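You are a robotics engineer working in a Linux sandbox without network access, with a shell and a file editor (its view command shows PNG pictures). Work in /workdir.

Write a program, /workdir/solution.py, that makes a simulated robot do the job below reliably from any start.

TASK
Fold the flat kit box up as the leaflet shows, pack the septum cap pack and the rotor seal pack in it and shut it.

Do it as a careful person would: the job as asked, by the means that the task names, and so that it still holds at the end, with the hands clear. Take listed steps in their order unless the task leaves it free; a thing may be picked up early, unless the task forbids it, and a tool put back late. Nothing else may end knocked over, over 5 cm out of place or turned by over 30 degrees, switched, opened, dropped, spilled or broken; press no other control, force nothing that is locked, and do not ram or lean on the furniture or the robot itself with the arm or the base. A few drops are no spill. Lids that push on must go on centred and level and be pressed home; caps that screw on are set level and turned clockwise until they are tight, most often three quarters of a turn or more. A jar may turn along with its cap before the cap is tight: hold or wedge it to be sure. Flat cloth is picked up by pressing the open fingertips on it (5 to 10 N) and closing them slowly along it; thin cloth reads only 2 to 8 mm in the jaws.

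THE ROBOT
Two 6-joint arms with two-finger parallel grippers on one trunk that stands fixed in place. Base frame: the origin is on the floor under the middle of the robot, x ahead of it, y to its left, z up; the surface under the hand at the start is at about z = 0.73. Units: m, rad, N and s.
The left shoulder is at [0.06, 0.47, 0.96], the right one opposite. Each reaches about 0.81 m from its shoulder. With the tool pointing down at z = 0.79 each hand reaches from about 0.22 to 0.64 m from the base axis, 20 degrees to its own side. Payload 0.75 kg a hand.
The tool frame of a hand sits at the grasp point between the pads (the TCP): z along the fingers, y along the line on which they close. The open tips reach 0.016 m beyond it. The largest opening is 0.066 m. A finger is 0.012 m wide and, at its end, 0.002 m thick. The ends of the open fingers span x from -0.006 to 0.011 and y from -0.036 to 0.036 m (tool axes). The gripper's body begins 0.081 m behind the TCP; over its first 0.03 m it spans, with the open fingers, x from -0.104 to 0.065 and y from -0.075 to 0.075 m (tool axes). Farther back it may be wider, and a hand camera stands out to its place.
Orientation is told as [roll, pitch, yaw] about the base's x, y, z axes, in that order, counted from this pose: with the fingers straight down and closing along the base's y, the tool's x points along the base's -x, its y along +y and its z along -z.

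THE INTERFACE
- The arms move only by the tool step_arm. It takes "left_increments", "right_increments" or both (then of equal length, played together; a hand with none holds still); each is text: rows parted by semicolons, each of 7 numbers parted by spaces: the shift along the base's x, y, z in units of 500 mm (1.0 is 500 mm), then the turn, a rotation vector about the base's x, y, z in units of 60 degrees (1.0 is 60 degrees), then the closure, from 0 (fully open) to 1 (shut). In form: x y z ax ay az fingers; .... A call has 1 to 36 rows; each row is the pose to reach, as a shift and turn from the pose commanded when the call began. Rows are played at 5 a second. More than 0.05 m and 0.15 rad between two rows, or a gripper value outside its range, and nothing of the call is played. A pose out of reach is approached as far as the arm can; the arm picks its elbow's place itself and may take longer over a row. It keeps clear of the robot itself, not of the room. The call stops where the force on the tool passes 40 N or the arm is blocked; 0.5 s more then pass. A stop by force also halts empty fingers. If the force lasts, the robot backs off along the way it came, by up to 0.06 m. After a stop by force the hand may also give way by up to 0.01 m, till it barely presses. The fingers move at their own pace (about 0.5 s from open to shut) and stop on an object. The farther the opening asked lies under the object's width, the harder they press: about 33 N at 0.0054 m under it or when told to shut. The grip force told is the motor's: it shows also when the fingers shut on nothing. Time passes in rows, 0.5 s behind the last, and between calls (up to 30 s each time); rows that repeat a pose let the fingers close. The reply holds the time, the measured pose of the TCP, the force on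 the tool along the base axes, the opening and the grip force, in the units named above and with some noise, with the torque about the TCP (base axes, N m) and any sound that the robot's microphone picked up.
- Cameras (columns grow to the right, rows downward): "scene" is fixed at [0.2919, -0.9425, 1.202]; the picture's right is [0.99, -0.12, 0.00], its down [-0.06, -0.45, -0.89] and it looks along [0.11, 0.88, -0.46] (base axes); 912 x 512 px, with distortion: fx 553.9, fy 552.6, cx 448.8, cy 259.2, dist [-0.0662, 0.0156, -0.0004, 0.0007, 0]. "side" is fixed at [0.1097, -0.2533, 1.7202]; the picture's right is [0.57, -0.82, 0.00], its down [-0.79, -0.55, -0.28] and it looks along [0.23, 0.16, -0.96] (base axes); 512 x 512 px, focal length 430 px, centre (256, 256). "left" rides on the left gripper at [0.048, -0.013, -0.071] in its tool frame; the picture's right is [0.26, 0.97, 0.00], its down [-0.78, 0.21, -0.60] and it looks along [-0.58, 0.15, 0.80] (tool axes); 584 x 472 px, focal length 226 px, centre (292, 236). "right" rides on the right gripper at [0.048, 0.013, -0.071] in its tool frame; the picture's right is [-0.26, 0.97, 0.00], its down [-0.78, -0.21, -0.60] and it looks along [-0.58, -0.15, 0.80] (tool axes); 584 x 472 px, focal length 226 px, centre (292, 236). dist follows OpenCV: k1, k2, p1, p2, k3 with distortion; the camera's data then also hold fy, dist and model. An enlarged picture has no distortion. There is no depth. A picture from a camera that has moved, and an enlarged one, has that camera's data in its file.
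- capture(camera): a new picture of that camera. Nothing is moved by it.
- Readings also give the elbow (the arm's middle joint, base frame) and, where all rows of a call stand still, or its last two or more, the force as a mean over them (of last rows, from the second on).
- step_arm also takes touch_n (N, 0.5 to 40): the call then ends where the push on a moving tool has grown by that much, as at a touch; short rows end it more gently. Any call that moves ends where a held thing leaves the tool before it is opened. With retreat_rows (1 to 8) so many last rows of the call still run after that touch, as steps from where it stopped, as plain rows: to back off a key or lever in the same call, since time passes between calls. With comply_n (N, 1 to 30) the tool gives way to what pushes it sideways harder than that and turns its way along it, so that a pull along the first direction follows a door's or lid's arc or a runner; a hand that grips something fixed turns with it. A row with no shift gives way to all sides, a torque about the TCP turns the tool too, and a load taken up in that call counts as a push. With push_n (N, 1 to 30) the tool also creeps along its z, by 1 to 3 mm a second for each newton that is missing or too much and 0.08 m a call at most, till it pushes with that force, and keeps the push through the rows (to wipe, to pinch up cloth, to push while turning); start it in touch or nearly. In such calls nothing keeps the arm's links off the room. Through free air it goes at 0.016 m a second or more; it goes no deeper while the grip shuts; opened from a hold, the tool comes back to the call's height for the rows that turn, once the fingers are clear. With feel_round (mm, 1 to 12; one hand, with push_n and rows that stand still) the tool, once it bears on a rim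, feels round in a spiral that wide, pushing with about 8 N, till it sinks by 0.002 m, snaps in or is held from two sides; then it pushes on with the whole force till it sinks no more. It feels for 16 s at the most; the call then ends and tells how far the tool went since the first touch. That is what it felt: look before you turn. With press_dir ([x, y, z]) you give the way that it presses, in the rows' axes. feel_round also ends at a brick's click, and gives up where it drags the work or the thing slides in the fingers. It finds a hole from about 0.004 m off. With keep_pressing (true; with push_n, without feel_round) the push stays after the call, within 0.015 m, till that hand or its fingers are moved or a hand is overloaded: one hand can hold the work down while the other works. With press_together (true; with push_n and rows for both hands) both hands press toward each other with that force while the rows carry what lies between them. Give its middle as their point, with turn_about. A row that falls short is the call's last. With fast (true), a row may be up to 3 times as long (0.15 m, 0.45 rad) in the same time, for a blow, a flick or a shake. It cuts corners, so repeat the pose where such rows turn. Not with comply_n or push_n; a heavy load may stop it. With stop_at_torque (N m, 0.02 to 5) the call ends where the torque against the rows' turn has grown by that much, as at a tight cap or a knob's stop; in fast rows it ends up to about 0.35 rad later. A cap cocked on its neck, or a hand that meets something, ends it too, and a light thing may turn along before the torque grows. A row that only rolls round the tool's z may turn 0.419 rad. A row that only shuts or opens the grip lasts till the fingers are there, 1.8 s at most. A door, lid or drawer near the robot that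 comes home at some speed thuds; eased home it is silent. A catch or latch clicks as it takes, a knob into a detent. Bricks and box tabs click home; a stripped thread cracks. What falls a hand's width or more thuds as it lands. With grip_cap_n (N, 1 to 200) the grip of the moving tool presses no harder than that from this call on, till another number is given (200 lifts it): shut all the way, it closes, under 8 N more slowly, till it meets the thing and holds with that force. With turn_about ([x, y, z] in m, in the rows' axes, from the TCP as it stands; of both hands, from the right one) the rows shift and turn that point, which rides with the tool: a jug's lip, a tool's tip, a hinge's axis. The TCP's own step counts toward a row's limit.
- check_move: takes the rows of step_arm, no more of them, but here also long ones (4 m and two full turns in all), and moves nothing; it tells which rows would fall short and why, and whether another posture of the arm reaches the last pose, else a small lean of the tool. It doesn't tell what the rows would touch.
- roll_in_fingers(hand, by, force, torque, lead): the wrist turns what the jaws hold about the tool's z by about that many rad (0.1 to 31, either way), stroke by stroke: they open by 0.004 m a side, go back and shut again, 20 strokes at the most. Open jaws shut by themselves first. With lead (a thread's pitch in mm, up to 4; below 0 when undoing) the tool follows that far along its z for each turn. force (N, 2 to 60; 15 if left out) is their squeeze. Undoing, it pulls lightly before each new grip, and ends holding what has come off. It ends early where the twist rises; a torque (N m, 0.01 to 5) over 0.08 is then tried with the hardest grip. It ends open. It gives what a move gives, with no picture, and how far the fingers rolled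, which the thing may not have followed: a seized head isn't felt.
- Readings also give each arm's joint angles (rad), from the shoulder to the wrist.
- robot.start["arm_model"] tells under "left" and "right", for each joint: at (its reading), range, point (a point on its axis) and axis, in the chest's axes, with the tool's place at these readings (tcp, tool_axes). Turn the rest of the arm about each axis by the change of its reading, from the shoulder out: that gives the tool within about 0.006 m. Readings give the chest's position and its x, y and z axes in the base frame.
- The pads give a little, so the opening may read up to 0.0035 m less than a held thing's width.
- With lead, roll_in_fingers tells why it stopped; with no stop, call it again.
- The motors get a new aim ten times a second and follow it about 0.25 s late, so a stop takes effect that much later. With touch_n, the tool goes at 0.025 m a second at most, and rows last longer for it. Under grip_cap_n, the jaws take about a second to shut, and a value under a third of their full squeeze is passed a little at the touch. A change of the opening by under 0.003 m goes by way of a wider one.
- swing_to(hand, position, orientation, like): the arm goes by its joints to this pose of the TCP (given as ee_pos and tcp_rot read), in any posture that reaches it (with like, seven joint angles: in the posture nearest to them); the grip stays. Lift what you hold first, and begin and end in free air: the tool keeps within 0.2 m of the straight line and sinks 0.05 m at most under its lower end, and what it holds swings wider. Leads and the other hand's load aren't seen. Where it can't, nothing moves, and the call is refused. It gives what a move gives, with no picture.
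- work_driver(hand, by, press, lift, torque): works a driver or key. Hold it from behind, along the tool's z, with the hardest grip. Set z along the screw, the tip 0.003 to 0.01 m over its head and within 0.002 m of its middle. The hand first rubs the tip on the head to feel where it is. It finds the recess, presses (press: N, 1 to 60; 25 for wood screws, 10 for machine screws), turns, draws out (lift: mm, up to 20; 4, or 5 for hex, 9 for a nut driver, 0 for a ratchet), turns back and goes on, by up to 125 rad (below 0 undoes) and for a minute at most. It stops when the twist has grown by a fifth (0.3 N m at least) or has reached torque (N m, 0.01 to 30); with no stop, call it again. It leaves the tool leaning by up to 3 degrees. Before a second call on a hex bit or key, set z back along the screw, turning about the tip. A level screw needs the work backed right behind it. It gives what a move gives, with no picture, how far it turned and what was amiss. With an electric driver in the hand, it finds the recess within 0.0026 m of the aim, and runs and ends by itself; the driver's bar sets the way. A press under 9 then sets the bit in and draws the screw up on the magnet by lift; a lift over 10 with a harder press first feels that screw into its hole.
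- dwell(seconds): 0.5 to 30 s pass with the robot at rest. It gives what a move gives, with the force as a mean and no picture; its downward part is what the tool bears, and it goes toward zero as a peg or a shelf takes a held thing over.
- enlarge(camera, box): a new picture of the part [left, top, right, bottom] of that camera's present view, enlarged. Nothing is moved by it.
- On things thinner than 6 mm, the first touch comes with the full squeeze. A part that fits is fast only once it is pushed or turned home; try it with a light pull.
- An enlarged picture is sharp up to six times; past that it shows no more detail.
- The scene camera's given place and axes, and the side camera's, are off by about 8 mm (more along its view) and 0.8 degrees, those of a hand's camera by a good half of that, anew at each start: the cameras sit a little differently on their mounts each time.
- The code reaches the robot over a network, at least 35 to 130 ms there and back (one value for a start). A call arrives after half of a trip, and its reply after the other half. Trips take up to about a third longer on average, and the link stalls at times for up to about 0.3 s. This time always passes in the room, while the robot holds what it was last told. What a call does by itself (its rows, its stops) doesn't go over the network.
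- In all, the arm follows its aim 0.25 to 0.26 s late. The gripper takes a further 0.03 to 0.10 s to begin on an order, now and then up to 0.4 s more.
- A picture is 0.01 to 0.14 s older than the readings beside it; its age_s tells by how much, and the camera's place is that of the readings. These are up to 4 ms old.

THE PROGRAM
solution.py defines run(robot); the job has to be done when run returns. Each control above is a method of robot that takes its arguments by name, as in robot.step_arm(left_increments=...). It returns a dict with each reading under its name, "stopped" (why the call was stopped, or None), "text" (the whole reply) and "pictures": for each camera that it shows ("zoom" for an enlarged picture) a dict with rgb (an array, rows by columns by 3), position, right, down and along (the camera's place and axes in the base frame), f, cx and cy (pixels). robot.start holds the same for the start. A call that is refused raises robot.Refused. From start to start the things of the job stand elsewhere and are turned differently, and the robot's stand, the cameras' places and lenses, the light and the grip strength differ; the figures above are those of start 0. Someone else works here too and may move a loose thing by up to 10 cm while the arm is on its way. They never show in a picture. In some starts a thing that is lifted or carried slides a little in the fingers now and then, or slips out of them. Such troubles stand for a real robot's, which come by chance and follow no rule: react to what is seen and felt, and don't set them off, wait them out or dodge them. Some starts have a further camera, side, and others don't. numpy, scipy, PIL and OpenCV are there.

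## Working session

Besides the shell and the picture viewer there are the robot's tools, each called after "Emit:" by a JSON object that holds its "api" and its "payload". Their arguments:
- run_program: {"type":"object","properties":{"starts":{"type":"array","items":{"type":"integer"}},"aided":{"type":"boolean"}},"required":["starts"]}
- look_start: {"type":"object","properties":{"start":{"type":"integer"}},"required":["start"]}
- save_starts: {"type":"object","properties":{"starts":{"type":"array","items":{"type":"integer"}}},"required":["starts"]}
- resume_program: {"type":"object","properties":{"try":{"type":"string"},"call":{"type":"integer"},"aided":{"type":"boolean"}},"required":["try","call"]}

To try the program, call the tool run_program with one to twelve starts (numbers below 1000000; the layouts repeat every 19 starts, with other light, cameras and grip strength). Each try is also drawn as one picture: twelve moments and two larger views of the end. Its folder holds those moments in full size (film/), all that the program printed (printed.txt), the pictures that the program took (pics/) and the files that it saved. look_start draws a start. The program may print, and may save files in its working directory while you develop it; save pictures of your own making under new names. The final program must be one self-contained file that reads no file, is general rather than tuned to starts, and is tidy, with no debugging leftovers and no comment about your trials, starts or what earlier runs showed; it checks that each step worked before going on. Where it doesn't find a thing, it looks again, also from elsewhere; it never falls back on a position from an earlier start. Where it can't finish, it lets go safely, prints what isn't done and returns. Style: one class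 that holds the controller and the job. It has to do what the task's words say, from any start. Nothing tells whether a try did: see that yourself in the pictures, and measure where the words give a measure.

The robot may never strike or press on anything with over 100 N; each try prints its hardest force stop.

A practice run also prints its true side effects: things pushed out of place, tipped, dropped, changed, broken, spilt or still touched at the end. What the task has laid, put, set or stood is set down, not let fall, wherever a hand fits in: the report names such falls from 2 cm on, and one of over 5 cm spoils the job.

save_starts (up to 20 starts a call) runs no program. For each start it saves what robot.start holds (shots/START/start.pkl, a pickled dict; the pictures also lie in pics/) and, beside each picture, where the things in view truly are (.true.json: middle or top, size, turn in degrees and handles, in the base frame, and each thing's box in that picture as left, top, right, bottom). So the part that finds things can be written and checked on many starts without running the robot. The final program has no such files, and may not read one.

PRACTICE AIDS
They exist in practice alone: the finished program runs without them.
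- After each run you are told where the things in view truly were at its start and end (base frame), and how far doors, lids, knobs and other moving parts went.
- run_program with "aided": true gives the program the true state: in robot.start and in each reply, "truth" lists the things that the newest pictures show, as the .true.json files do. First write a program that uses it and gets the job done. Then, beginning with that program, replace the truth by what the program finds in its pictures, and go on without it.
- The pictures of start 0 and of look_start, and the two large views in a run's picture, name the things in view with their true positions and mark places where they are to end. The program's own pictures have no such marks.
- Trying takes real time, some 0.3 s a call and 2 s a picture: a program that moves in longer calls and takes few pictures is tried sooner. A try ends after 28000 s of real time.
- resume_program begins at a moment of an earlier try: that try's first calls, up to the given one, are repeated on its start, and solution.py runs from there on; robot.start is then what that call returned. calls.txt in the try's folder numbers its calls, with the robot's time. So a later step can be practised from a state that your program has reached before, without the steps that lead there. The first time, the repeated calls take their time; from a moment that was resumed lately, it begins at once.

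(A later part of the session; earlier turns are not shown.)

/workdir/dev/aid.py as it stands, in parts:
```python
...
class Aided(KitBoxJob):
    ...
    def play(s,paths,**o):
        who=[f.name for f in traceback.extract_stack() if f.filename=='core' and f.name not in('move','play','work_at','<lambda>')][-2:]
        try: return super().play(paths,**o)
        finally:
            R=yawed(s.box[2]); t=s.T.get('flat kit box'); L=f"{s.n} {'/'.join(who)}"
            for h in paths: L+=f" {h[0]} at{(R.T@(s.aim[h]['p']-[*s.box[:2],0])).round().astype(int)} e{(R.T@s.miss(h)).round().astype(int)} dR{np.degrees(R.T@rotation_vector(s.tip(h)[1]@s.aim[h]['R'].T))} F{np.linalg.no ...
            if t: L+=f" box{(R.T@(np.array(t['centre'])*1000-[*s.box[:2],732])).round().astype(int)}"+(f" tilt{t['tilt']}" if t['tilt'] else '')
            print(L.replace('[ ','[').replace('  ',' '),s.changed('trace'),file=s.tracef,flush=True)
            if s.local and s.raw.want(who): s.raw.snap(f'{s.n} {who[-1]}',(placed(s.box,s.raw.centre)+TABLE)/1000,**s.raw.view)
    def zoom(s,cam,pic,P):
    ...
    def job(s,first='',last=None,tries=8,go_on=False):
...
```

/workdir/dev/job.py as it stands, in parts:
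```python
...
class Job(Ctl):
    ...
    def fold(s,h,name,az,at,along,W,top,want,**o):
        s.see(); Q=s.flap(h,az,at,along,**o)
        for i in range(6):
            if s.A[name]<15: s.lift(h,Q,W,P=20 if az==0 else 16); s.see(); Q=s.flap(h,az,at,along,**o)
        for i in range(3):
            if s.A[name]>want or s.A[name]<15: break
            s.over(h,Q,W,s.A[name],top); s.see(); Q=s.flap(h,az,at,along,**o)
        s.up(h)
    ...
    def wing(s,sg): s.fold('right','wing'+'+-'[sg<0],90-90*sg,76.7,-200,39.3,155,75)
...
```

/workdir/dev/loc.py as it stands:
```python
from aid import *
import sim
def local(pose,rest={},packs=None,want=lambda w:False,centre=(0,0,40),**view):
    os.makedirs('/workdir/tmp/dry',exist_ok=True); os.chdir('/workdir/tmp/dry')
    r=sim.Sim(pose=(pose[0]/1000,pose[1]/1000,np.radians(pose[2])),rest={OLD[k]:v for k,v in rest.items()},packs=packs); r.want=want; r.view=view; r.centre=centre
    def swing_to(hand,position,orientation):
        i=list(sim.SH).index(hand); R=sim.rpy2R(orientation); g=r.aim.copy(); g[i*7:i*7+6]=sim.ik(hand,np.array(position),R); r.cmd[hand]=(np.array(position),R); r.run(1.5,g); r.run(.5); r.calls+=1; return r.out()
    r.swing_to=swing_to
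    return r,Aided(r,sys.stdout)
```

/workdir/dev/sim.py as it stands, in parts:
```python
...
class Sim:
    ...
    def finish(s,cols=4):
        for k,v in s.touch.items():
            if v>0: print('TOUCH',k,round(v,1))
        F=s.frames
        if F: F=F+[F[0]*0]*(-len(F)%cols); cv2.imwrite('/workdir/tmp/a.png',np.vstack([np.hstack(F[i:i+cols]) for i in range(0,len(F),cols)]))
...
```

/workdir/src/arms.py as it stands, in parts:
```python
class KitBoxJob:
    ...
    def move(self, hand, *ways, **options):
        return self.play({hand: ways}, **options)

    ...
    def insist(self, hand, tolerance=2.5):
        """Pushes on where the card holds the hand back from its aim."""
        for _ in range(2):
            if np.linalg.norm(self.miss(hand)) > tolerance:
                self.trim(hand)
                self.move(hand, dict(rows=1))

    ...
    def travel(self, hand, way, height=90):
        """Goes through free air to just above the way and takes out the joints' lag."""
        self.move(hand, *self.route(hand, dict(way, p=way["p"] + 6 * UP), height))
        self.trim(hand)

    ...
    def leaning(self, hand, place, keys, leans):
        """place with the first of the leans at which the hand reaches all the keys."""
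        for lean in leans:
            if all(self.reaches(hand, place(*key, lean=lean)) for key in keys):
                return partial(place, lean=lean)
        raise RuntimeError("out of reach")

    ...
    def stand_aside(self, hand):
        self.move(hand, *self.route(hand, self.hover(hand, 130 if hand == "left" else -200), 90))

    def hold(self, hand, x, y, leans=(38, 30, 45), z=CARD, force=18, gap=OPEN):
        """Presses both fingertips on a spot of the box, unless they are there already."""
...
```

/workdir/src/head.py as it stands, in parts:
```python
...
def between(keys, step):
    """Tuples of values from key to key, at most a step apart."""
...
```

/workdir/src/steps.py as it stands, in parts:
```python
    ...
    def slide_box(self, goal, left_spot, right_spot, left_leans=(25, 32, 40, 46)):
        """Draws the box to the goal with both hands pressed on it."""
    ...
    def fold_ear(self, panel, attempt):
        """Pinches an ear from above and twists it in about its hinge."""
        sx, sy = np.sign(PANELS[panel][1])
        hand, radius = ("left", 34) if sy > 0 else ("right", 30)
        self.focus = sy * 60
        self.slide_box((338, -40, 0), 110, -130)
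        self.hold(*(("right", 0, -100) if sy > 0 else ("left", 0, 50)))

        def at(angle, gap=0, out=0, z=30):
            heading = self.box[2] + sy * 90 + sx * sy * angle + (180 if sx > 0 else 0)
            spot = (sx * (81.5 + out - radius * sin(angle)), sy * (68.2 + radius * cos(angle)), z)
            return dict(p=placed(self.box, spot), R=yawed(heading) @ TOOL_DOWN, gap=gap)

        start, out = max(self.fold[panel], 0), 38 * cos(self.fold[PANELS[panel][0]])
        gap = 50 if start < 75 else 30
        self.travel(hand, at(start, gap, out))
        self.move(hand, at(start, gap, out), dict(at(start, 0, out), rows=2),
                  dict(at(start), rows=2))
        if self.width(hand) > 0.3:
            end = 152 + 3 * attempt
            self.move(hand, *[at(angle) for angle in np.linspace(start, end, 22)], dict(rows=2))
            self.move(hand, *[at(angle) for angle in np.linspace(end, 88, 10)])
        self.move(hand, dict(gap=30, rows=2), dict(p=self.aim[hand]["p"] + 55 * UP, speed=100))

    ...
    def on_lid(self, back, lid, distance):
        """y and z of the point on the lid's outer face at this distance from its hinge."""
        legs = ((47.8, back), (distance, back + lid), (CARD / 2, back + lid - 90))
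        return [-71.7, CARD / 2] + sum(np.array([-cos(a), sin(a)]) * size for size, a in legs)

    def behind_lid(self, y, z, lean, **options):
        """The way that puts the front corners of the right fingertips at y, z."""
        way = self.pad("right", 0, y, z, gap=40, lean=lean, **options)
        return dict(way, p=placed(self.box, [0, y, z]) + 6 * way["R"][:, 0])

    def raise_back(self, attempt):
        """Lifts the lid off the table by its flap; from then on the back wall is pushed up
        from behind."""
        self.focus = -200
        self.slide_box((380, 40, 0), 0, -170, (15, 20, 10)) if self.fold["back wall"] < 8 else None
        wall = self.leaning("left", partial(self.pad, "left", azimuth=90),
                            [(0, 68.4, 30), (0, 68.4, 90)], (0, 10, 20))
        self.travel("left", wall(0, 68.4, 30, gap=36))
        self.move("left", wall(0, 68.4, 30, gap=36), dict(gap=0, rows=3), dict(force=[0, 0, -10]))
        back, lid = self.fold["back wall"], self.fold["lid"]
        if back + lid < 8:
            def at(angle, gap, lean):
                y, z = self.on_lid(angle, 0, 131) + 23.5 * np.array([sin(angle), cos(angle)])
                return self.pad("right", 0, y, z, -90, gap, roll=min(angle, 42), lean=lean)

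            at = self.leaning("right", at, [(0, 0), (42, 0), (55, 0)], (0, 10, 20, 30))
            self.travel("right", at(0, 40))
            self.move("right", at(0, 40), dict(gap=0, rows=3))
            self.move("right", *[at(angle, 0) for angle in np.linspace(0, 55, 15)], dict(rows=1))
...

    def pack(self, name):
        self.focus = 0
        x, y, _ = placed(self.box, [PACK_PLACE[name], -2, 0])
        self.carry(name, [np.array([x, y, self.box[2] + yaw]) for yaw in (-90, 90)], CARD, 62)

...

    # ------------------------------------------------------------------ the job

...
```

View /workdir/tmp/a.png

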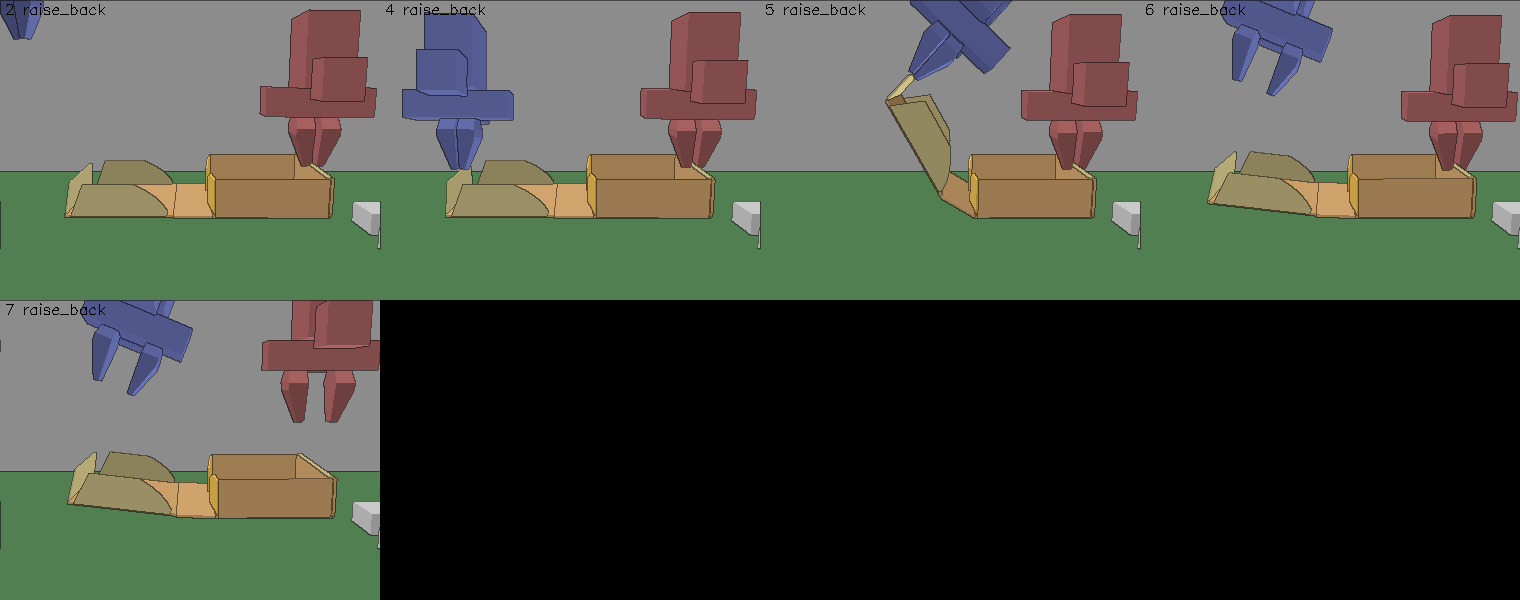

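```bash
cd /workdir/src; python - <<'E'
s=open('steps.py').read()
a=s.index("    def raise_back"); b=s.index("    def pack(")
s=s[:a]+'''    def tip_lid_up(self, attempt):
        """Creases the lid's hinge by swinging the lid up on its near wing."""
        def at(angle, gap):
            y, z = self.on_lid(0, angle, 92) + 24 * np.array([sin(angle), cos(angle)])
            return self.pad("right", -76, y, z, gap=gap, lean=30 - angle)

        start, top = max(self.fold["lid"], 0), 58 + 4 * attempt
        self.travel("right", at(start, 36))
        self.move("right", at(start, 36), dict(gap=0, rows=3))
        self.move("right", *[at(angle, 0) for angle in np.linspace(start, top, 12)], dict(rows=1))
        self.move("right", *[at(angle, 0) for angle in np.linspace(top, 24, 7)],
                  dict(gap=36, rows=2), dict(p=at(24, 0)["p"] + 60 * UP))

    def fork_back_up(self):
        """Takes the lid's end between the open jaws and swings the back wall upright with it."""
        def at(back, lid, distance, gap, clear=0):
            slope = back + lid
            y, z = self.on_lid(back, lid, distance) - clear * np.array([sin(slope), cos(slope)])
            return self.pad("right", 20, y, max(z, 10), -90, gap, 1, np.clip(slope - 96, -63, 5),
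                            speed=90)

        back, lid = self.fold["back wall"], self.fold["lid"]
        self.travel("right", at(back, lid, 150, OPEN, 10), 130)
        bias = self.bias["right"]
        keys = between([(back, lid), (back + 10, 22), (93, 14)], 6)
        self.move("right", at(back, lid, 150, OPEN, 10), at(back, lid, 70, OPEN, 6),
                  *[at(*key, 70, 50) for key in keys], dict(rows=1))
        self.insist("right")
        self.bias["right"] = bias
        self.move("right", *[at(*key, 70, 50) for key in between([(93, 14), (44, 20)], 7)],
                  at(44, 20, 70, OPEN, 10), at(44, 20, 160, OPEN, 10))

    def raise_back(self, attempt):
        self.focus = -200
        if self.fold["back wall"] + self.fold["lid"] < 8:
            self.slide_box((380, 40, 0), 0, -170, (15, 20, 10))
        wall = self.leaning("left", partial(self.pad, "left", -35, 68.4, azimuth=90, gap=36),
                            [(30,), (90,)], (0, 10, 20))
        self.travel("left", wall(30))
        self.move("left", wall(30), dict(gap=0, rows=3), dict(force=[0, 0, -10]))
        if self.fold["back wall"] + self.fold["lid"] < 13:
            self.tip_lid_up(attempt)
        else:
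            self.fork_back_up()
        self.move("left", dict(force=np.zeros(6)), dict(gap=36, rows=2), wall(90))

'''+s[b:]
a=s.index("        back, lid = self.fold[\"back wall\"], self.fold[\"lid\"]\n        start = self.on_lid(back, lid, 55)"); b=s.index("    # ------------------------------------------------------------------ the job")
s=s[:a]+'''        back, lid, lag = self.fold["back wall"], self.fold["lid"], 2 * attempt
        path = [(back, lid), (80, 40), (88, 55), (86 - lag, 68), (85 - lag, 77), (86 - lag, 83),
                (91, 92)]
        keys = [self.on_lid(*key, 45) for key in between([k for k in path if k[1] >= lid], 7)]
        self.travel("right", self.behind_lid(-235, 70, 45), 190)
        bias = self.bias["right"]
        self.move("right", self.behind_lid(*keys[0] - [25, 5], 45),
                  *[self.behind_lid(*key, 45, speed=50) for key in keys], dict(rows=1))
        self.insist("right")
        self.move("right", dict(force=[0, 0, -8]), dict(rows=3))
        self.bias["right"] = bias
        self.move("right", dict(force=np.zeros(6), rows=3), self.behind_lid(-40, 70, 45, speed=30),
                  self.behind_lid(-150, 100, 45))
        self.stand_aside("left")

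'''+s[b:]
s=s.replace('self.hold(*(("right", 0, -100) if sy > 0 else ("left", 0, 50)))','self.hold("right" if sy > 0 else "left", 0, -100 * sy)')
open('steps.py','w').write(s)
E
cd ../dev; sed -i "s/s.raw.want(who): s.raw.snap(f'{s.n} {who\[-1\]}'/who and s.raw.want(who): s.raw.snap(f'{s.n} {who[-1]}'/; s/np.degrees(R.T@rotation_vector(s.tip(h)\[1\]@s.aim\[h\]\['R'\].T))}/np.degrees(R.T@rotation_vector(s.tip(h)[1]@s.aim[h]['R'].T)).round(1)}/" aid.py
cat > t2.py <<'E'
from loc import *
F={'far side':89,'near side':89,'front wall':90,'wall top':90,'inner wall':90,'far front ear':90,'near front ear':90,'far back ear':83,'near back ear':83,'far wing':96,'near wing':93,'flap':93}
r,s=local((380,40,0),F,packs=((.49,.18,-1.5),(.57,.17,-1.5)),want=lambda w:w[-1] in('tip_lid_up','fork_back_up','shut'),centre=(0,-100,90),az=0,el=10,half=.28)
try: s.job('raise',tries=3)
finally: r.finish(5)
E
time python t2.py 2>&1 | tail -52; grep "tip_lid\|fork\|shut" ../tmp/dry/trace.txt | cut -c1-200
```

```text
latch 0.0
4 t=8 survey: front=90 top=90 in=90 flap=93 fs=89 ffe=90 fbe=83 fw=96 ns=89 nfe=90 nbe=83 nw=93 [380.  40.   0.]
13 t=32 raise the back wall: back=-2 lid=13 [379.  44.   0.]
22 t=54 raise the back wall: back=-0 [379.  48.   0.]
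   FAIL RuntimeError: out of reach ['raise_back', 'fork_back_up', 'move', 'play', 'play', 'rows', 'solve']
35 t=84 raise the back wall:  [376.  52.   0.]
NOT DONE raise the back wall
TOUCH (9, 'left_rail', 'right_d405') 12.1
TOUCH (10, 'left_rail', 'right_d405') 6.2
TOUCH (18, 'left_rail', 'right_d405') 18.5
TOUCH (19, 'left_rail', 'right_d405') 14.2
7 tip_lid_up/travel r at[-76 -211  33] e[0 1 1] dR[0.1 -0.1 0. ] F0 w36.0/36.0 g0 box[-2 -1 0] 
8 raise_back/tip_lid_up r at[-76 -211  27] e[0 1 0] dR[0.1 -0.2 0.4] F5 w2.5/0.0 g19 box[-1 0 0] nw=90
9 raise_back/tip_lid_up r at[-76 -149  94] e[3 -5 1] dR[-0.5 0.5 -0.3] F4 w2.5/0.0 g19 box[1 5 0] back=7 lid=43
10 raise_back/tip_lid_up r at[-76 -194 120] e[-1 0 -3] dR[-0.1 0.2 0.1] F0 w36.0/36.0 g0 box[0 4 0] back=-0 lid=13 nw=93
16 tip_lid_up/travel r at[-76 -204  52] e[0 0 0] dR[0. 0. 0.] F0 w36.0/36.0 g0 box[-1 -1 0] back=-0
17 raise_back/tip_lid_up r at[-76 -204  46] e[0 -1 -1] dR[-0.1 -0.1 0.3] F1 w2.5/0.0 g19 box[-1 0 0] nw=90
18 raise_back/tip_lid_up r at[-76 -143  96] e[9 -7 7] dR[-0.  0.8 -0.5] F14 w2.2/0.0 g19 box[8 13 0] back=19 lid=29
19 raise_back/tip_lid_up r at[-76 -194 120] e[-1 0 -3] dR[-0.2 0.2 0.1] F0 w36.0/36.0 g0 box[1 6 0] back=-0 lid=15 nw=93
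25 fork_back_up/travel r at[ 20 -253  64] e[-1 0 -2] dR[-0.1 0.3 -0. ] F0 w66.0/66.0 g0 box[-3 0 0] 
25 raise_back/fork_back_up r at[ 20 -253  64] e[-1 0 -2] dR[-0.1 0.3 -0. ] F0 w66.0/66.0 g0 box[-3 0 0] 
#    FAIL RuntimeError: out of reach ['raise_back', 'fork_back_up', 'move', 'play', 'play', 'rows', 'solve']
real	0m14.310s
user	0m13.324s
sys	0m0.213s
```

View /workdir/tmp/a.png

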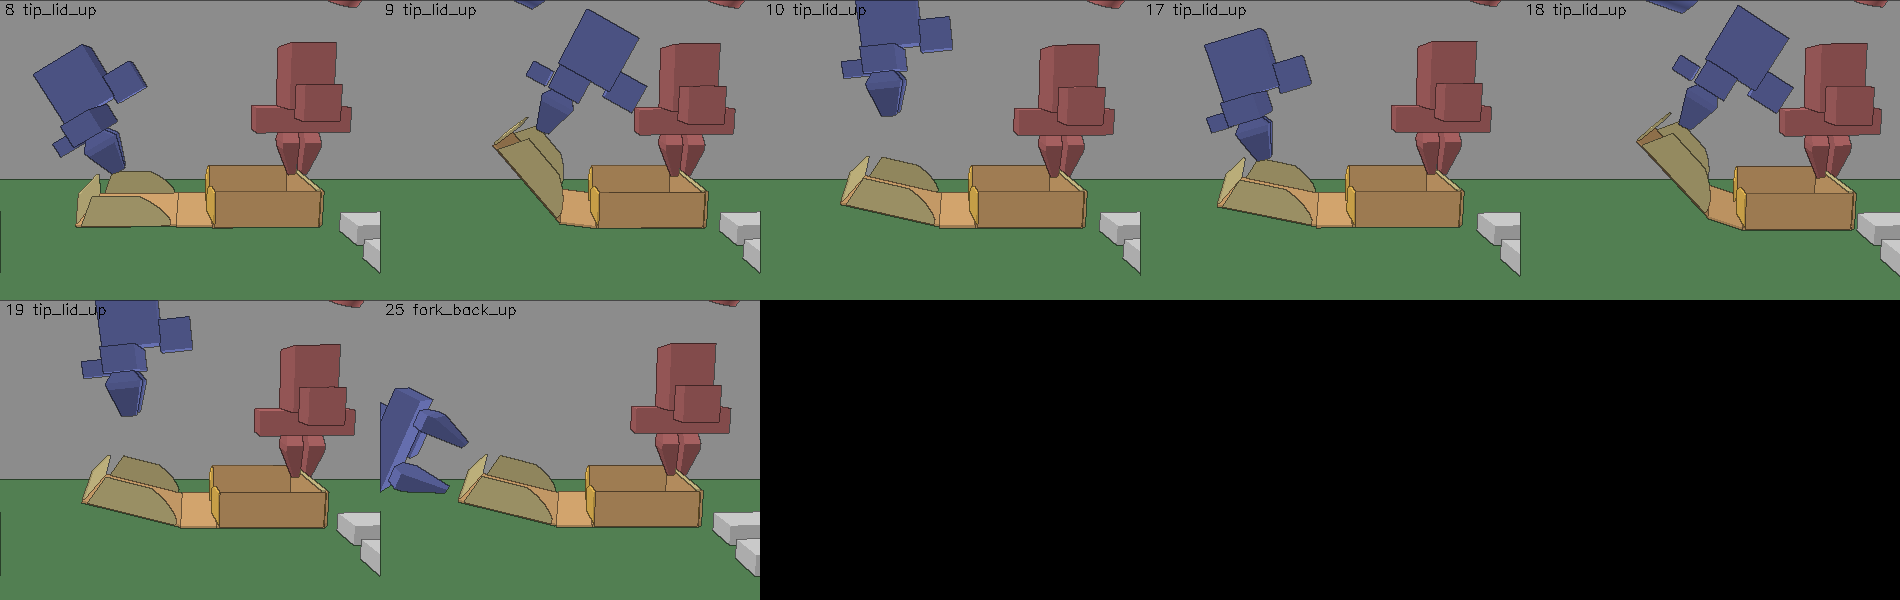

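```bash
cd /workdir; ls; wc -l src/* dev/*.py; cat src/head.py
```

```text
dev
pics
runs
shots
solution.py
src
start0
tmp
   204 src/arms.py
   179 src/head.py
   401 src/steps.py
   120 dev/aid.py
    84 dev/box.py
    21 dev/cal1.py
    33 dev/cal2.py
    99 dev/ctl.py
    34 dev/dry.py
     5 dev/id1.py
    26 dev/id2.py
    15 dev/id3.py
   176 dev/job.py
   138 dev/lib.py
     9 dev/loc.py
    12 dev/mont.py
     7 dev/qe.py
   113 dev/sim.py
     4 dev/t1.py
     5 dev/t2.py
    10 dev/t3.py
    16 dev/topv.py
    12 dev/topv2.py
  1723 total
"""Folds the flat kit box, packs it and shuts it.

Lengths are in mm, angles in degrees (joints in rad), forces in N. The world frame is the
robot's base frame with z counted from the table. The box frame lies in the middle of the box's
floor, with x toward the far side wall and y toward the front wall. A "way" is a dict with any
of: p (middle of the fingertips), R (tool axes), gap (opening), force (wrench that the hand is
to exert), speed (mm/s) and rows (least duration).
"""
from functools import partial

import cv2
import numpy as np
from scipy import ndimage
from scipy.optimize import least_squares
from scipy.spatial.transform import Rotation

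HANDS = ("left", "right")
TABLE = np.array([0.0, 0.0, 730.0])
UP = np.array([0.0, 0.0, 1.0])

# The arms.
SIDE = {"left": 1, "right": -1}
SHOULDER = {hand: np.array([60.0, 470.0 * SIDE[hand], 230.0]) for hand in HANDS}
UPPER_ARM, FOREARM, ELBOW_OFFSET = np.hypot(300, 60), 300.0, np.arctan2(60, 300)
TIP = np.array([2.5, 0.0, 16.0])                    # fingertips from the TCP
WRIST_TO_TIP = TIP + [0, 0, 199.7]
TOOL_DOWN = np.diag([-1.0, 1.0, -1.0])
LOWEST = np.array([-3.0, -1.76, 0.4, -3.0, 0.25, -3.0])
HIGHEST = np.array([3.0, 1.17, 3.05, 3.0, 2.15, 3.0])
STIFFNESS = np.array([43, 265, 227, 78, 37, 10.4]) * 1000.0     # N mm / rad
DEAD_BAND = np.array([2, 11, 10, 4, 6, 4]) / 1000.0             # rad lost to friction
OPEN, GAP_STEP = 66.0, 3.25                         # smaller steps would open the jaws first
HAND_HULL = np.array([(x, side * y, -z) for side in (1, -1) for x, y, z in (
    (25, 75, 88), (-25, 75, 88), (25, 75, 125), (-25, 75, 125), (65, 28, 85), (-110, 23, 113))])
PLATFORM_X, PLATFORM_Z = 196.0, 120.0               # the robot's own stand, with a margin
# Likely size of an arm's errors: joint zeros, camera shift and turn, shoulder shift and tilt.
ARM_ERRORS = np.r_[0.03, 0.012, 0.012, [0.05] * 3, [4.0] * 3, [0.008] * 3, [5.0] * 3, [0.008] * 2]

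# The blank: for each panel its parent, a point of its hinge, its outward way and its outline.
CARD = 3.0


def mirrored(half):
    return half + [(-x, y) for x, y in half[::-1]]


PANELS = {
    "floor": (None, (0, 0), (0, 0), mirrored([(81.5, -71.7), (81.5, 71.6)])),
    "front wall": ("floor", (0, 71.6), (0, 1), mirrored([(81.5, 71.6), (83, 78), (83, 119.8)])),
    "wall top": ("front wall", (0, 119.8), (0, 1), mirrored([(78.5, 119.8), (78.5, 126.3)])),
    "inner wall": ("wall top", (0, 126.3), (0, 1), mirrored(
        [(78.5, 126.3), (76, 173), (63, 173), (60.5, 176), (29, 176), (27, 173)])),
    "back wall": ("floor", (0, -71.7), (0, -1), mirrored([(81, -119.5), (81, -71.7)])),
    "lid": ("back wall", (0, -119.5), (0, -1), mirrored([(77, -252.4), (77, -119.5)])),
    "flap": ("lid", (0, -252.4), (0, -1), mirrored([(60, -291), (71.5, -252.4)])),
}
for end, sign in (("far", 1), ("near", -1)):
    for part, parent, hinge, outward, outline in (
        ("side", "floor", (81.5, -32), (1, 0),
         [(81.5, -68.2), (129.3, -68.2), (129.3, 68.2), (81.5, 68.2)]),
        ("front ear", f"{end} side", (106, 68.2), (0, 1),
         [(84.5, 68.2), (127.5, 68.2), (127.5, 108.5), (118, 128), (84.5, 128)]),
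        ("back ear", f"{end} side", (106, -68.2), (0, -1),
         [(84.5, -123), (117.5, -123), (127.5, -103), (127.5, -68.2), (84.5, -68.2)]),
        ("wing", "lid", (76.7, -200), (1, 0),
         [(76.7, -245), (116, -230), (116, -169), (108, -153), (100, -141.5), (91, -132),
          (83, -126.5), (76.7, -126)]),
    ):
        PANELS[f"{end} {part}"] = (parent, (sign * hinge[0], hinge[1]),
                                   (sign * outward[0], outward[1]),
                                   [(sign * x, y) for x, y in outline][::sign])
# From hinge to free edge, for the panels that have to be raised off the table.
WIDTH = {"far side": 47.8, "near side": 47.8, "far wing": 39.3, "near wing": 39.3,
         "flap": 38.6, "inner wall": 46.7}

# The packs: length, width and height, and their places in the box.
PACKS = {"septum cap pack": (90, 48, 24), "rotor seal pack": (78, 42, 22)}
PACK_PLACE = {"septum cap pack": 30.0, "rotor seal pack": -32.0}


def sin(angle):
    return np.sin(np.radians(angle))


def cos(angle):
    return np.cos(np.radians(angle))


def wrapped(angle, period=360.0):
    return (angle + period / 2) % period - period / 2


def rotation(vector):
    return Rotation.from_rotvec(vector).as_matrix()


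def rotation_vector(matrix):
    return Rotation.from_matrix(matrix).as_rotvec()


def about_z(rad):
    c, s = np.cos(rad), np.sin(rad)
    return np.array([[c, -s, 0], [s, c, 0], [0, 0, 1]])


def about_y(rad):
    c, s = np.cos(rad), np.sin(rad)
    return np.array([[c, 0, s], [0, 1, 0], [-s, 0, c]])


def yawed(angle):
    return about_z(np.radians(angle))


def placed(frame, points):
    """Points of a frame (x, y, yaw) on the table, in the world."""
    return np.asarray(points, float) @ yawed(frame[2]).T + [frame[0], frame[1], 0]


def carried(way, frame, goal):
    """The way as it is once the frame has gone to the goal and taken it along."""
    turn = yawed(goal[2] - frame[2])
    return dict(way, p=turn @ (way["p"] - [*frame[:2], 0]) + [*goal[:2], 0], R=turn @ way["R"])


def between(keys, step):
    """Tuples of values from key to key, at most a step apart."""
    keys = np.array(keys, float)
    values = [keys[0]]
    for a, b in zip(keys, keys[1:]):
        values += list(np.linspace(a, b, int(np.ceil(np.abs(b - a).max() / step)) + 1)[1:])
    return values


def free_edge(width, angle):
    """Lower corner of a raised panel's free edge: distance beyond the hinge, and height."""
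    return np.array([width * cos(angle) + CARD / 2 * sin(angle),
                     width * sin(angle) + CARD / 2 * (1 - cos(angle))])


def forward(hand, q, errors=np.zeros(17)):
    """Fingertip place and tool axes at these joint readings."""
    q, turn = q + errors[:6], -SIDE[hand]
    waist = about_z(turn * q[0])
    forearm = waist @ about_y(q[1] + q[2])
    R = forearm @ about_z(turn * q[3]) @ about_y(q[4]) @ about_z(turn * q[5])
    p = (waist @ about_y(q[1] + ELBOW_OFFSET)[:, 2] * UPPER_ARM + forearm[:, 2] * FOREARM
         + R @ WRIST_TO_TIP)
    tilt = rotation([*errors[15:17], 0])
    return SHOULDER[hand] + errors[12:15] + tilt @ p, tilt @ R


def inverse(hand, p, R, errors):
    """Joint readings for this fingertip place and these tool axes; None if out of reach."""
    tilt, turn = rotation([*errors[15:17], 0]), -SIDE[hand]
    R = tilt.T @ R
    wrist = tilt.T @ (p - errors[12:15] - SHOULDER[hand]) - R @ WRIST_TO_TIP
    c = (wrist @ wrist - UPPER_ARM ** 2 - FOREARM ** 2) / (2 * UPPER_ARM * FOREARM)
    if abs(c) > 1:
        return None
    bend, waist = np.arccos(c), np.arctan2(wrist[1], wrist[0])
    upper = (np.arctan2(np.hypot(*wrist[:2]), wrist[2])
             - np.arctan2(FOREARM * np.sin(bend), UPPER_ARM + FOREARM * c))
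    M = (about_z(waist) @ about_y(upper + bend)).T @ R
    return np.array([turn * waist, upper - ELBOW_OFFSET, bend + ELBOW_OFFSET,
                     turn * np.arctan2(M[1, 2], M[0, 2]), np.arccos(np.clip(M[2, 2], -1, 1)),
                     turn * np.arctan2(M[2, 1], -M[2, 0])]) - errors[:6]


def jacobian(hand, q):
    p, R = forward(hand, q)
    moved = [forward(hand, q + step) for step in np.eye(6) * 1e-5]
    return np.array([np.r_[a - p, rotation_vector(b @ R.T)] for a, b in moved]).T / 1e-5


def sag(q):
    """How far gravity pulls the joints off their aim."""
    upper, fore = np.sin(q[1] + ELBOW_OFFSET), np.sin(q[1] + q[2])
    return np.array([0, 0.018 * upper + 0.009 * fore, 0.003 * fore, 0, 0, 0])
```

```bash
cd /workdir; cat src/arms.py
```

```text
class KitBoxJob:
    """Arm control, vision and the steps of the job. A move that can't go on raises
    RuntimeError; the step that it belongs to then looks again and tries anew."""

    def __init__(self, robot):
        self.robot, self.reading = robot, robot.start
        self.errors = {hand: np.zeros(17) for hand in HANDS}
        self.bias = {hand: np.zeros(6) for hand in HANDS}
        self.drift = {hand: np.zeros(6) for hand in HANDS}    # the way each joint last went
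        self.aim, self.sent = {}, {}
        for hand in HANDS:
            self.settle(hand, self.width(hand))
        self.holding = {}                                     # hand -> spot that it presses on
        self.box = np.zeros(3)                                # x, y, yaw
        self.fold = {name: 0.0 for name in PANELS}            # hinge angles
        self.packs = {}                                       # name -> x, y, yaw
        self.focus = 0.0                                      # box y of the present work

    # ------------------------------------------------------------------ arm control

    def joints(self, hand):
        return np.delete(np.array(self.reading[f"{hand}_joint angles"], float), 2)

    def tip(self, hand):
        return forward(hand, self.joints(hand), self.errors[hand])

    def tcp(self, hand):
        """The TCP's pose as the robot reads it."""
        R = Rotation.from_euler("xyz", self.reading[f"{hand}_tcp_rot"]).as_matrix() @ TOOL_DOWN
        return np.array(self.reading[f"{hand}_ee_pos"]) * 1000 - TABLE, R

    def width(self, hand):
        return self.reading[f"{hand}_gripper_width"] * 1000

    def grip(self, hand):
        return self.reading[f"{hand}_grip_force"]

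    def miss(self, hand):
        return self.tip(hand)[0] - self.aim[hand]["p"]

    def settle(self, hand, gap):
        """Takes the hand's measured pose as its aim, as the robot does after a stop."""
        p, R = self.tip(hand)
        self.aim[hand] = dict(p=p, R=R, gap=gap, force=np.zeros(6))
        self.sent[hand] = self.tcp(hand)

    def solve(self, hand, way):
        q = inverse(hand, way["p"], way["R"], self.errors[hand])
        if q is None:
            raise RuntimeError("out of reach")
        return q

    def reaches(self, hand, way):
        q = inverse(hand, way["p"], way["R"], self.errors[hand])
        hull = way["p"] + HAND_HULL @ way["R"].T
        return (q is not None and (q > LOWEST).all() and (q < HIGHEST).all()
                and hull[:, 2].min() > 8
                and not ((hull[:, 0] < PLATFORM_X) & (hull[:, 2] < PLATFORM_Z)).any())

    def rows(self, hand, ways):
        """Commands that take the soft joints through the ways despite sag, friction and load."""
        rows, aim = [], self.aim[hand]
        before = self.solve(hand, aim)
        for way in ways:
            goal = {key: way.get(key, aim[key]) for key in aim}
            if abs(goal["gap"] - aim["gap"]) < GAP_STEP - 0.01:
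                goal["gap"] = aim["gap"]
            goal["force"] = np.r_[goal["force"], np.zeros(6)][:6]
            shift, turn = goal["p"] - aim["p"], rotation_vector(goal["R"] @ aim["R"].T)
            load = goal["force"] - aim["force"]
            count = int(np.ceil(max(way.get("rows", 1), np.linalg.norm(turn) / 0.125,
                                    np.linalg.norm(shift) / (0.2 * way.get("speed", 160)),
                                    np.linalg.norm(load[:3]) / 6.01)))
            for part in np.arange(1, count + 1) / count:
                q = self.solve(hand, dict(p=aim["p"] + shift * part,
                                          R=rotation(turn * part) @ aim["R"]))
                self.drift[hand] = np.clip(self.drift[hand] + (q - before) / 0.002, -1, 1)
                before = q
                band = DEAD_BAND + [0, 0.012 * (np.sin(q[1] + ELBOW_OFFSET) - 0.55), 0, 0, 0, 0]
                order = q + band * self.drift[hand] + self.bias[hand] - sag(q)
                force = aim["force"] + load * part
                if force.any():
                    order += jacobian(hand, q).T @ force / STIFFNESS
                p, R = forward(hand, order)
                rows.append((p - R @ TIP, R, goal["gap"]))
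            aim = goal
        self.aim[hand] = aim
        return rows

    def play(self, paths, **options):
        """Plays the ways of one or both hands. False if something slipped from the jaws."""
        plans = {hand: self.rows(hand, ways) for hand, ways in paths.items()}
        steps, last = [], {hand: self.sent[hand] for hand in plans}
        for i in range(max(map(len, plans.values()))):
            row = {hand: plan[min(i, len(plan) - 1)] for hand, plan in plans.items()}
            change = {hand: (p - last[hand][0], rotation_vector(R @ last[hand][1].T))
                      for hand, (p, R, _) in row.items()}
            count = 1 + int(max(max(np.linalg.norm(shift) / 48, np.linalg.norm(turn) / 0.146)
                                for shift, turn in change.values()))
            for part in np.arange(1, count + 1) / count:
                steps.append({hand: (last[hand][0] + shift * part,
                                     rotation(turn * part) @ last[hand][1], row[hand][2])
                              for hand, (shift, turn) in change.items()})
            last = row
        for first in range(0, len(steps), 36):
            call, texts = steps[first:first + 36], {}
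            for hand in plans:
                p0, R0 = self.sent[hand]
                texts[f"{hand}_increments"] = ";".join(
                    " ".join(f"{value:.5f}" for value in (
                        *(p - p0) / 500, *rotation_vector(R @ R0.T) / np.radians(60),
                        np.clip(1 - gap / OPEN, 0, 1)))
                    for p, R, gap in (step[hand] for step in call))
                self.sent[hand] = call[-1][hand][:2]
            self.reading = self.robot.step_arm(**texts, **options)
            stopped = self.reading["stopped"]
            if stopped or "out of reach" in self.reading["text"]:
                for hand in plans:
                    self.settle(hand, self.width(hand))
                if "held thing" in (stopped or ""):
                    return False
                raise RuntimeError(stopped or "out of reach")
        return True

    def move(self, hand, *ways, **options):
        return self.play({hand: ways}, **options)

    def trim(self, hand):
        """Adds what the joints now fall short of their aim to all further commands."""
        self.bias[hand] = self.bias[hand] + self.solve(hand, self.aim[hand]) - self.joints(hand)

    def insist(self, hand, tolerance=2.5):
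        """Pushes on where the card holds the hand back from its aim."""
        for _ in range(2):
            if np.linalg.norm(self.miss(hand)) > tolerance:
                self.trim(hand)
                self.move(hand, dict(rows=1))

    def route(self, hand, way, height):
        """Ways that lift the hand to a free height, take it across and down to the way."""
        self.holding.pop(hand, None)
        start, goal = (dict(p=np.r_[end["p"][:2], max(end["p"][2], height)], R=end["R"])
                       for end in (self.aim[hand], way))
        ways = [dict(force=np.zeros(6))] if self.aim[hand]["force"].any() else []
        if start["p"][2] > self.aim[hand]["p"][2] + 1:
            ways.append(start)
        a, b = self.solve(hand, start), self.solve(hand, goal)
        for q in np.linspace(a, b, int(np.abs(b - a).max() / 0.1) + 3)[1:]:
            p, R = forward(hand, q, self.errors[hand])
            ways.append(dict(p=np.r_[p[:2], max(p[2], height)], R=R, gap=way["gap"]))
        return ways + [dict(p=way["p"], R=way["R"], speed=120)]

    def travel(self, hand, way, height=90):
        """Goes through free air to just above the way and takes out the joints' lag."""
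        self.move(hand, *self.route(hand, dict(way, p=way["p"] + 6 * UP), height))
        self.trim(hand)

    def pad(self, hand, x, y, z, azimuth=0, gap=0, finger=0, roll=0, lean=0, order=None,
            push=0, pull=0, frame=None, **more):
        """The way that puts a fingertip at x, y of the box, with its lowest corner at z.

        The jaws close along the azimuth; finger is 1 for the one toward it, -1 for the other
        and 0 for their middle. roll raises finger 1, lean tips the hand toward its shoulder.
        The fingertip presses down with push and along the azimuth with pull. order is the
        opening asked for where it is less than the gap that a held thing leaves.
        """
        frame = self.box if frame is None else frame
        out = yawed(frame[2] + azimuth)[:, 0]
        ahead = np.cross(UP, out)
        ahead *= np.sign(ahead @ (placed(frame, [0, 0, 0]) - SHOULDER[hand]))
        across = out * cos(roll) + UP * sin(roll)
        along = (out * sin(roll) - UP * cos(roll)) * cos(lean) + ahead * sin(lean)
        R = np.column_stack([np.cross(across, along), across, along])
        if R[:, 0] @ ahead > 0:
            R = R * [-1, -1, 1]
        arm, force = finger * gap / 2 * across, pull * out - push * UP
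        return dict(p=placed(frame, [x, y, z + 6 * abs(R[2, 0])]) - arm, R=R,
                    gap=gap if order is None else order,
                    force=np.r_[force, np.cross(arm, force)], **more)

    def leaning(self, hand, place, keys, leans):
        """place with the first of the leans at which the hand reaches all the keys."""
        for lean in leans:
            if all(self.reaches(hand, place(*key, lean=lean)) for key in keys):
                return partial(place, lean=lean)
        raise RuntimeError("out of reach")

    def hover(self, hand, y):
        """The way above the box's middle line from which the hand's camera overlooks y."""
        place = partial(self.pad, hand, gap=OPEN)
        key = (0, y + SIDE[hand] * 95, 115)
        return self.leaning(hand, place, [key], (10, 20, 30, 40, 50))(*key)

    def stand_aside(self, hand):
        self.move(hand, *self.route(hand, self.hover(hand, 130 if hand == "left" else -200), 90))

    def hold(self, hand, x, y, leans=(38, 30, 45), z=CARD, force=18, gap=OPEN):
        """Presses both fingertips on a spot of the box, unless they are there already."""
        if self.holding.get(hand) == (x, y):
            return
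        at = self.leaning(hand, partial(self.pad, hand, gap=gap), [(x, y, z), (x, y, 90)], leans)
        self.travel(hand, at(x, y, z + 3))
        self.move(hand, at(x, y, z, speed=30), at(x, y, z, push=force))
        self.holding[hand] = (x, y)
```

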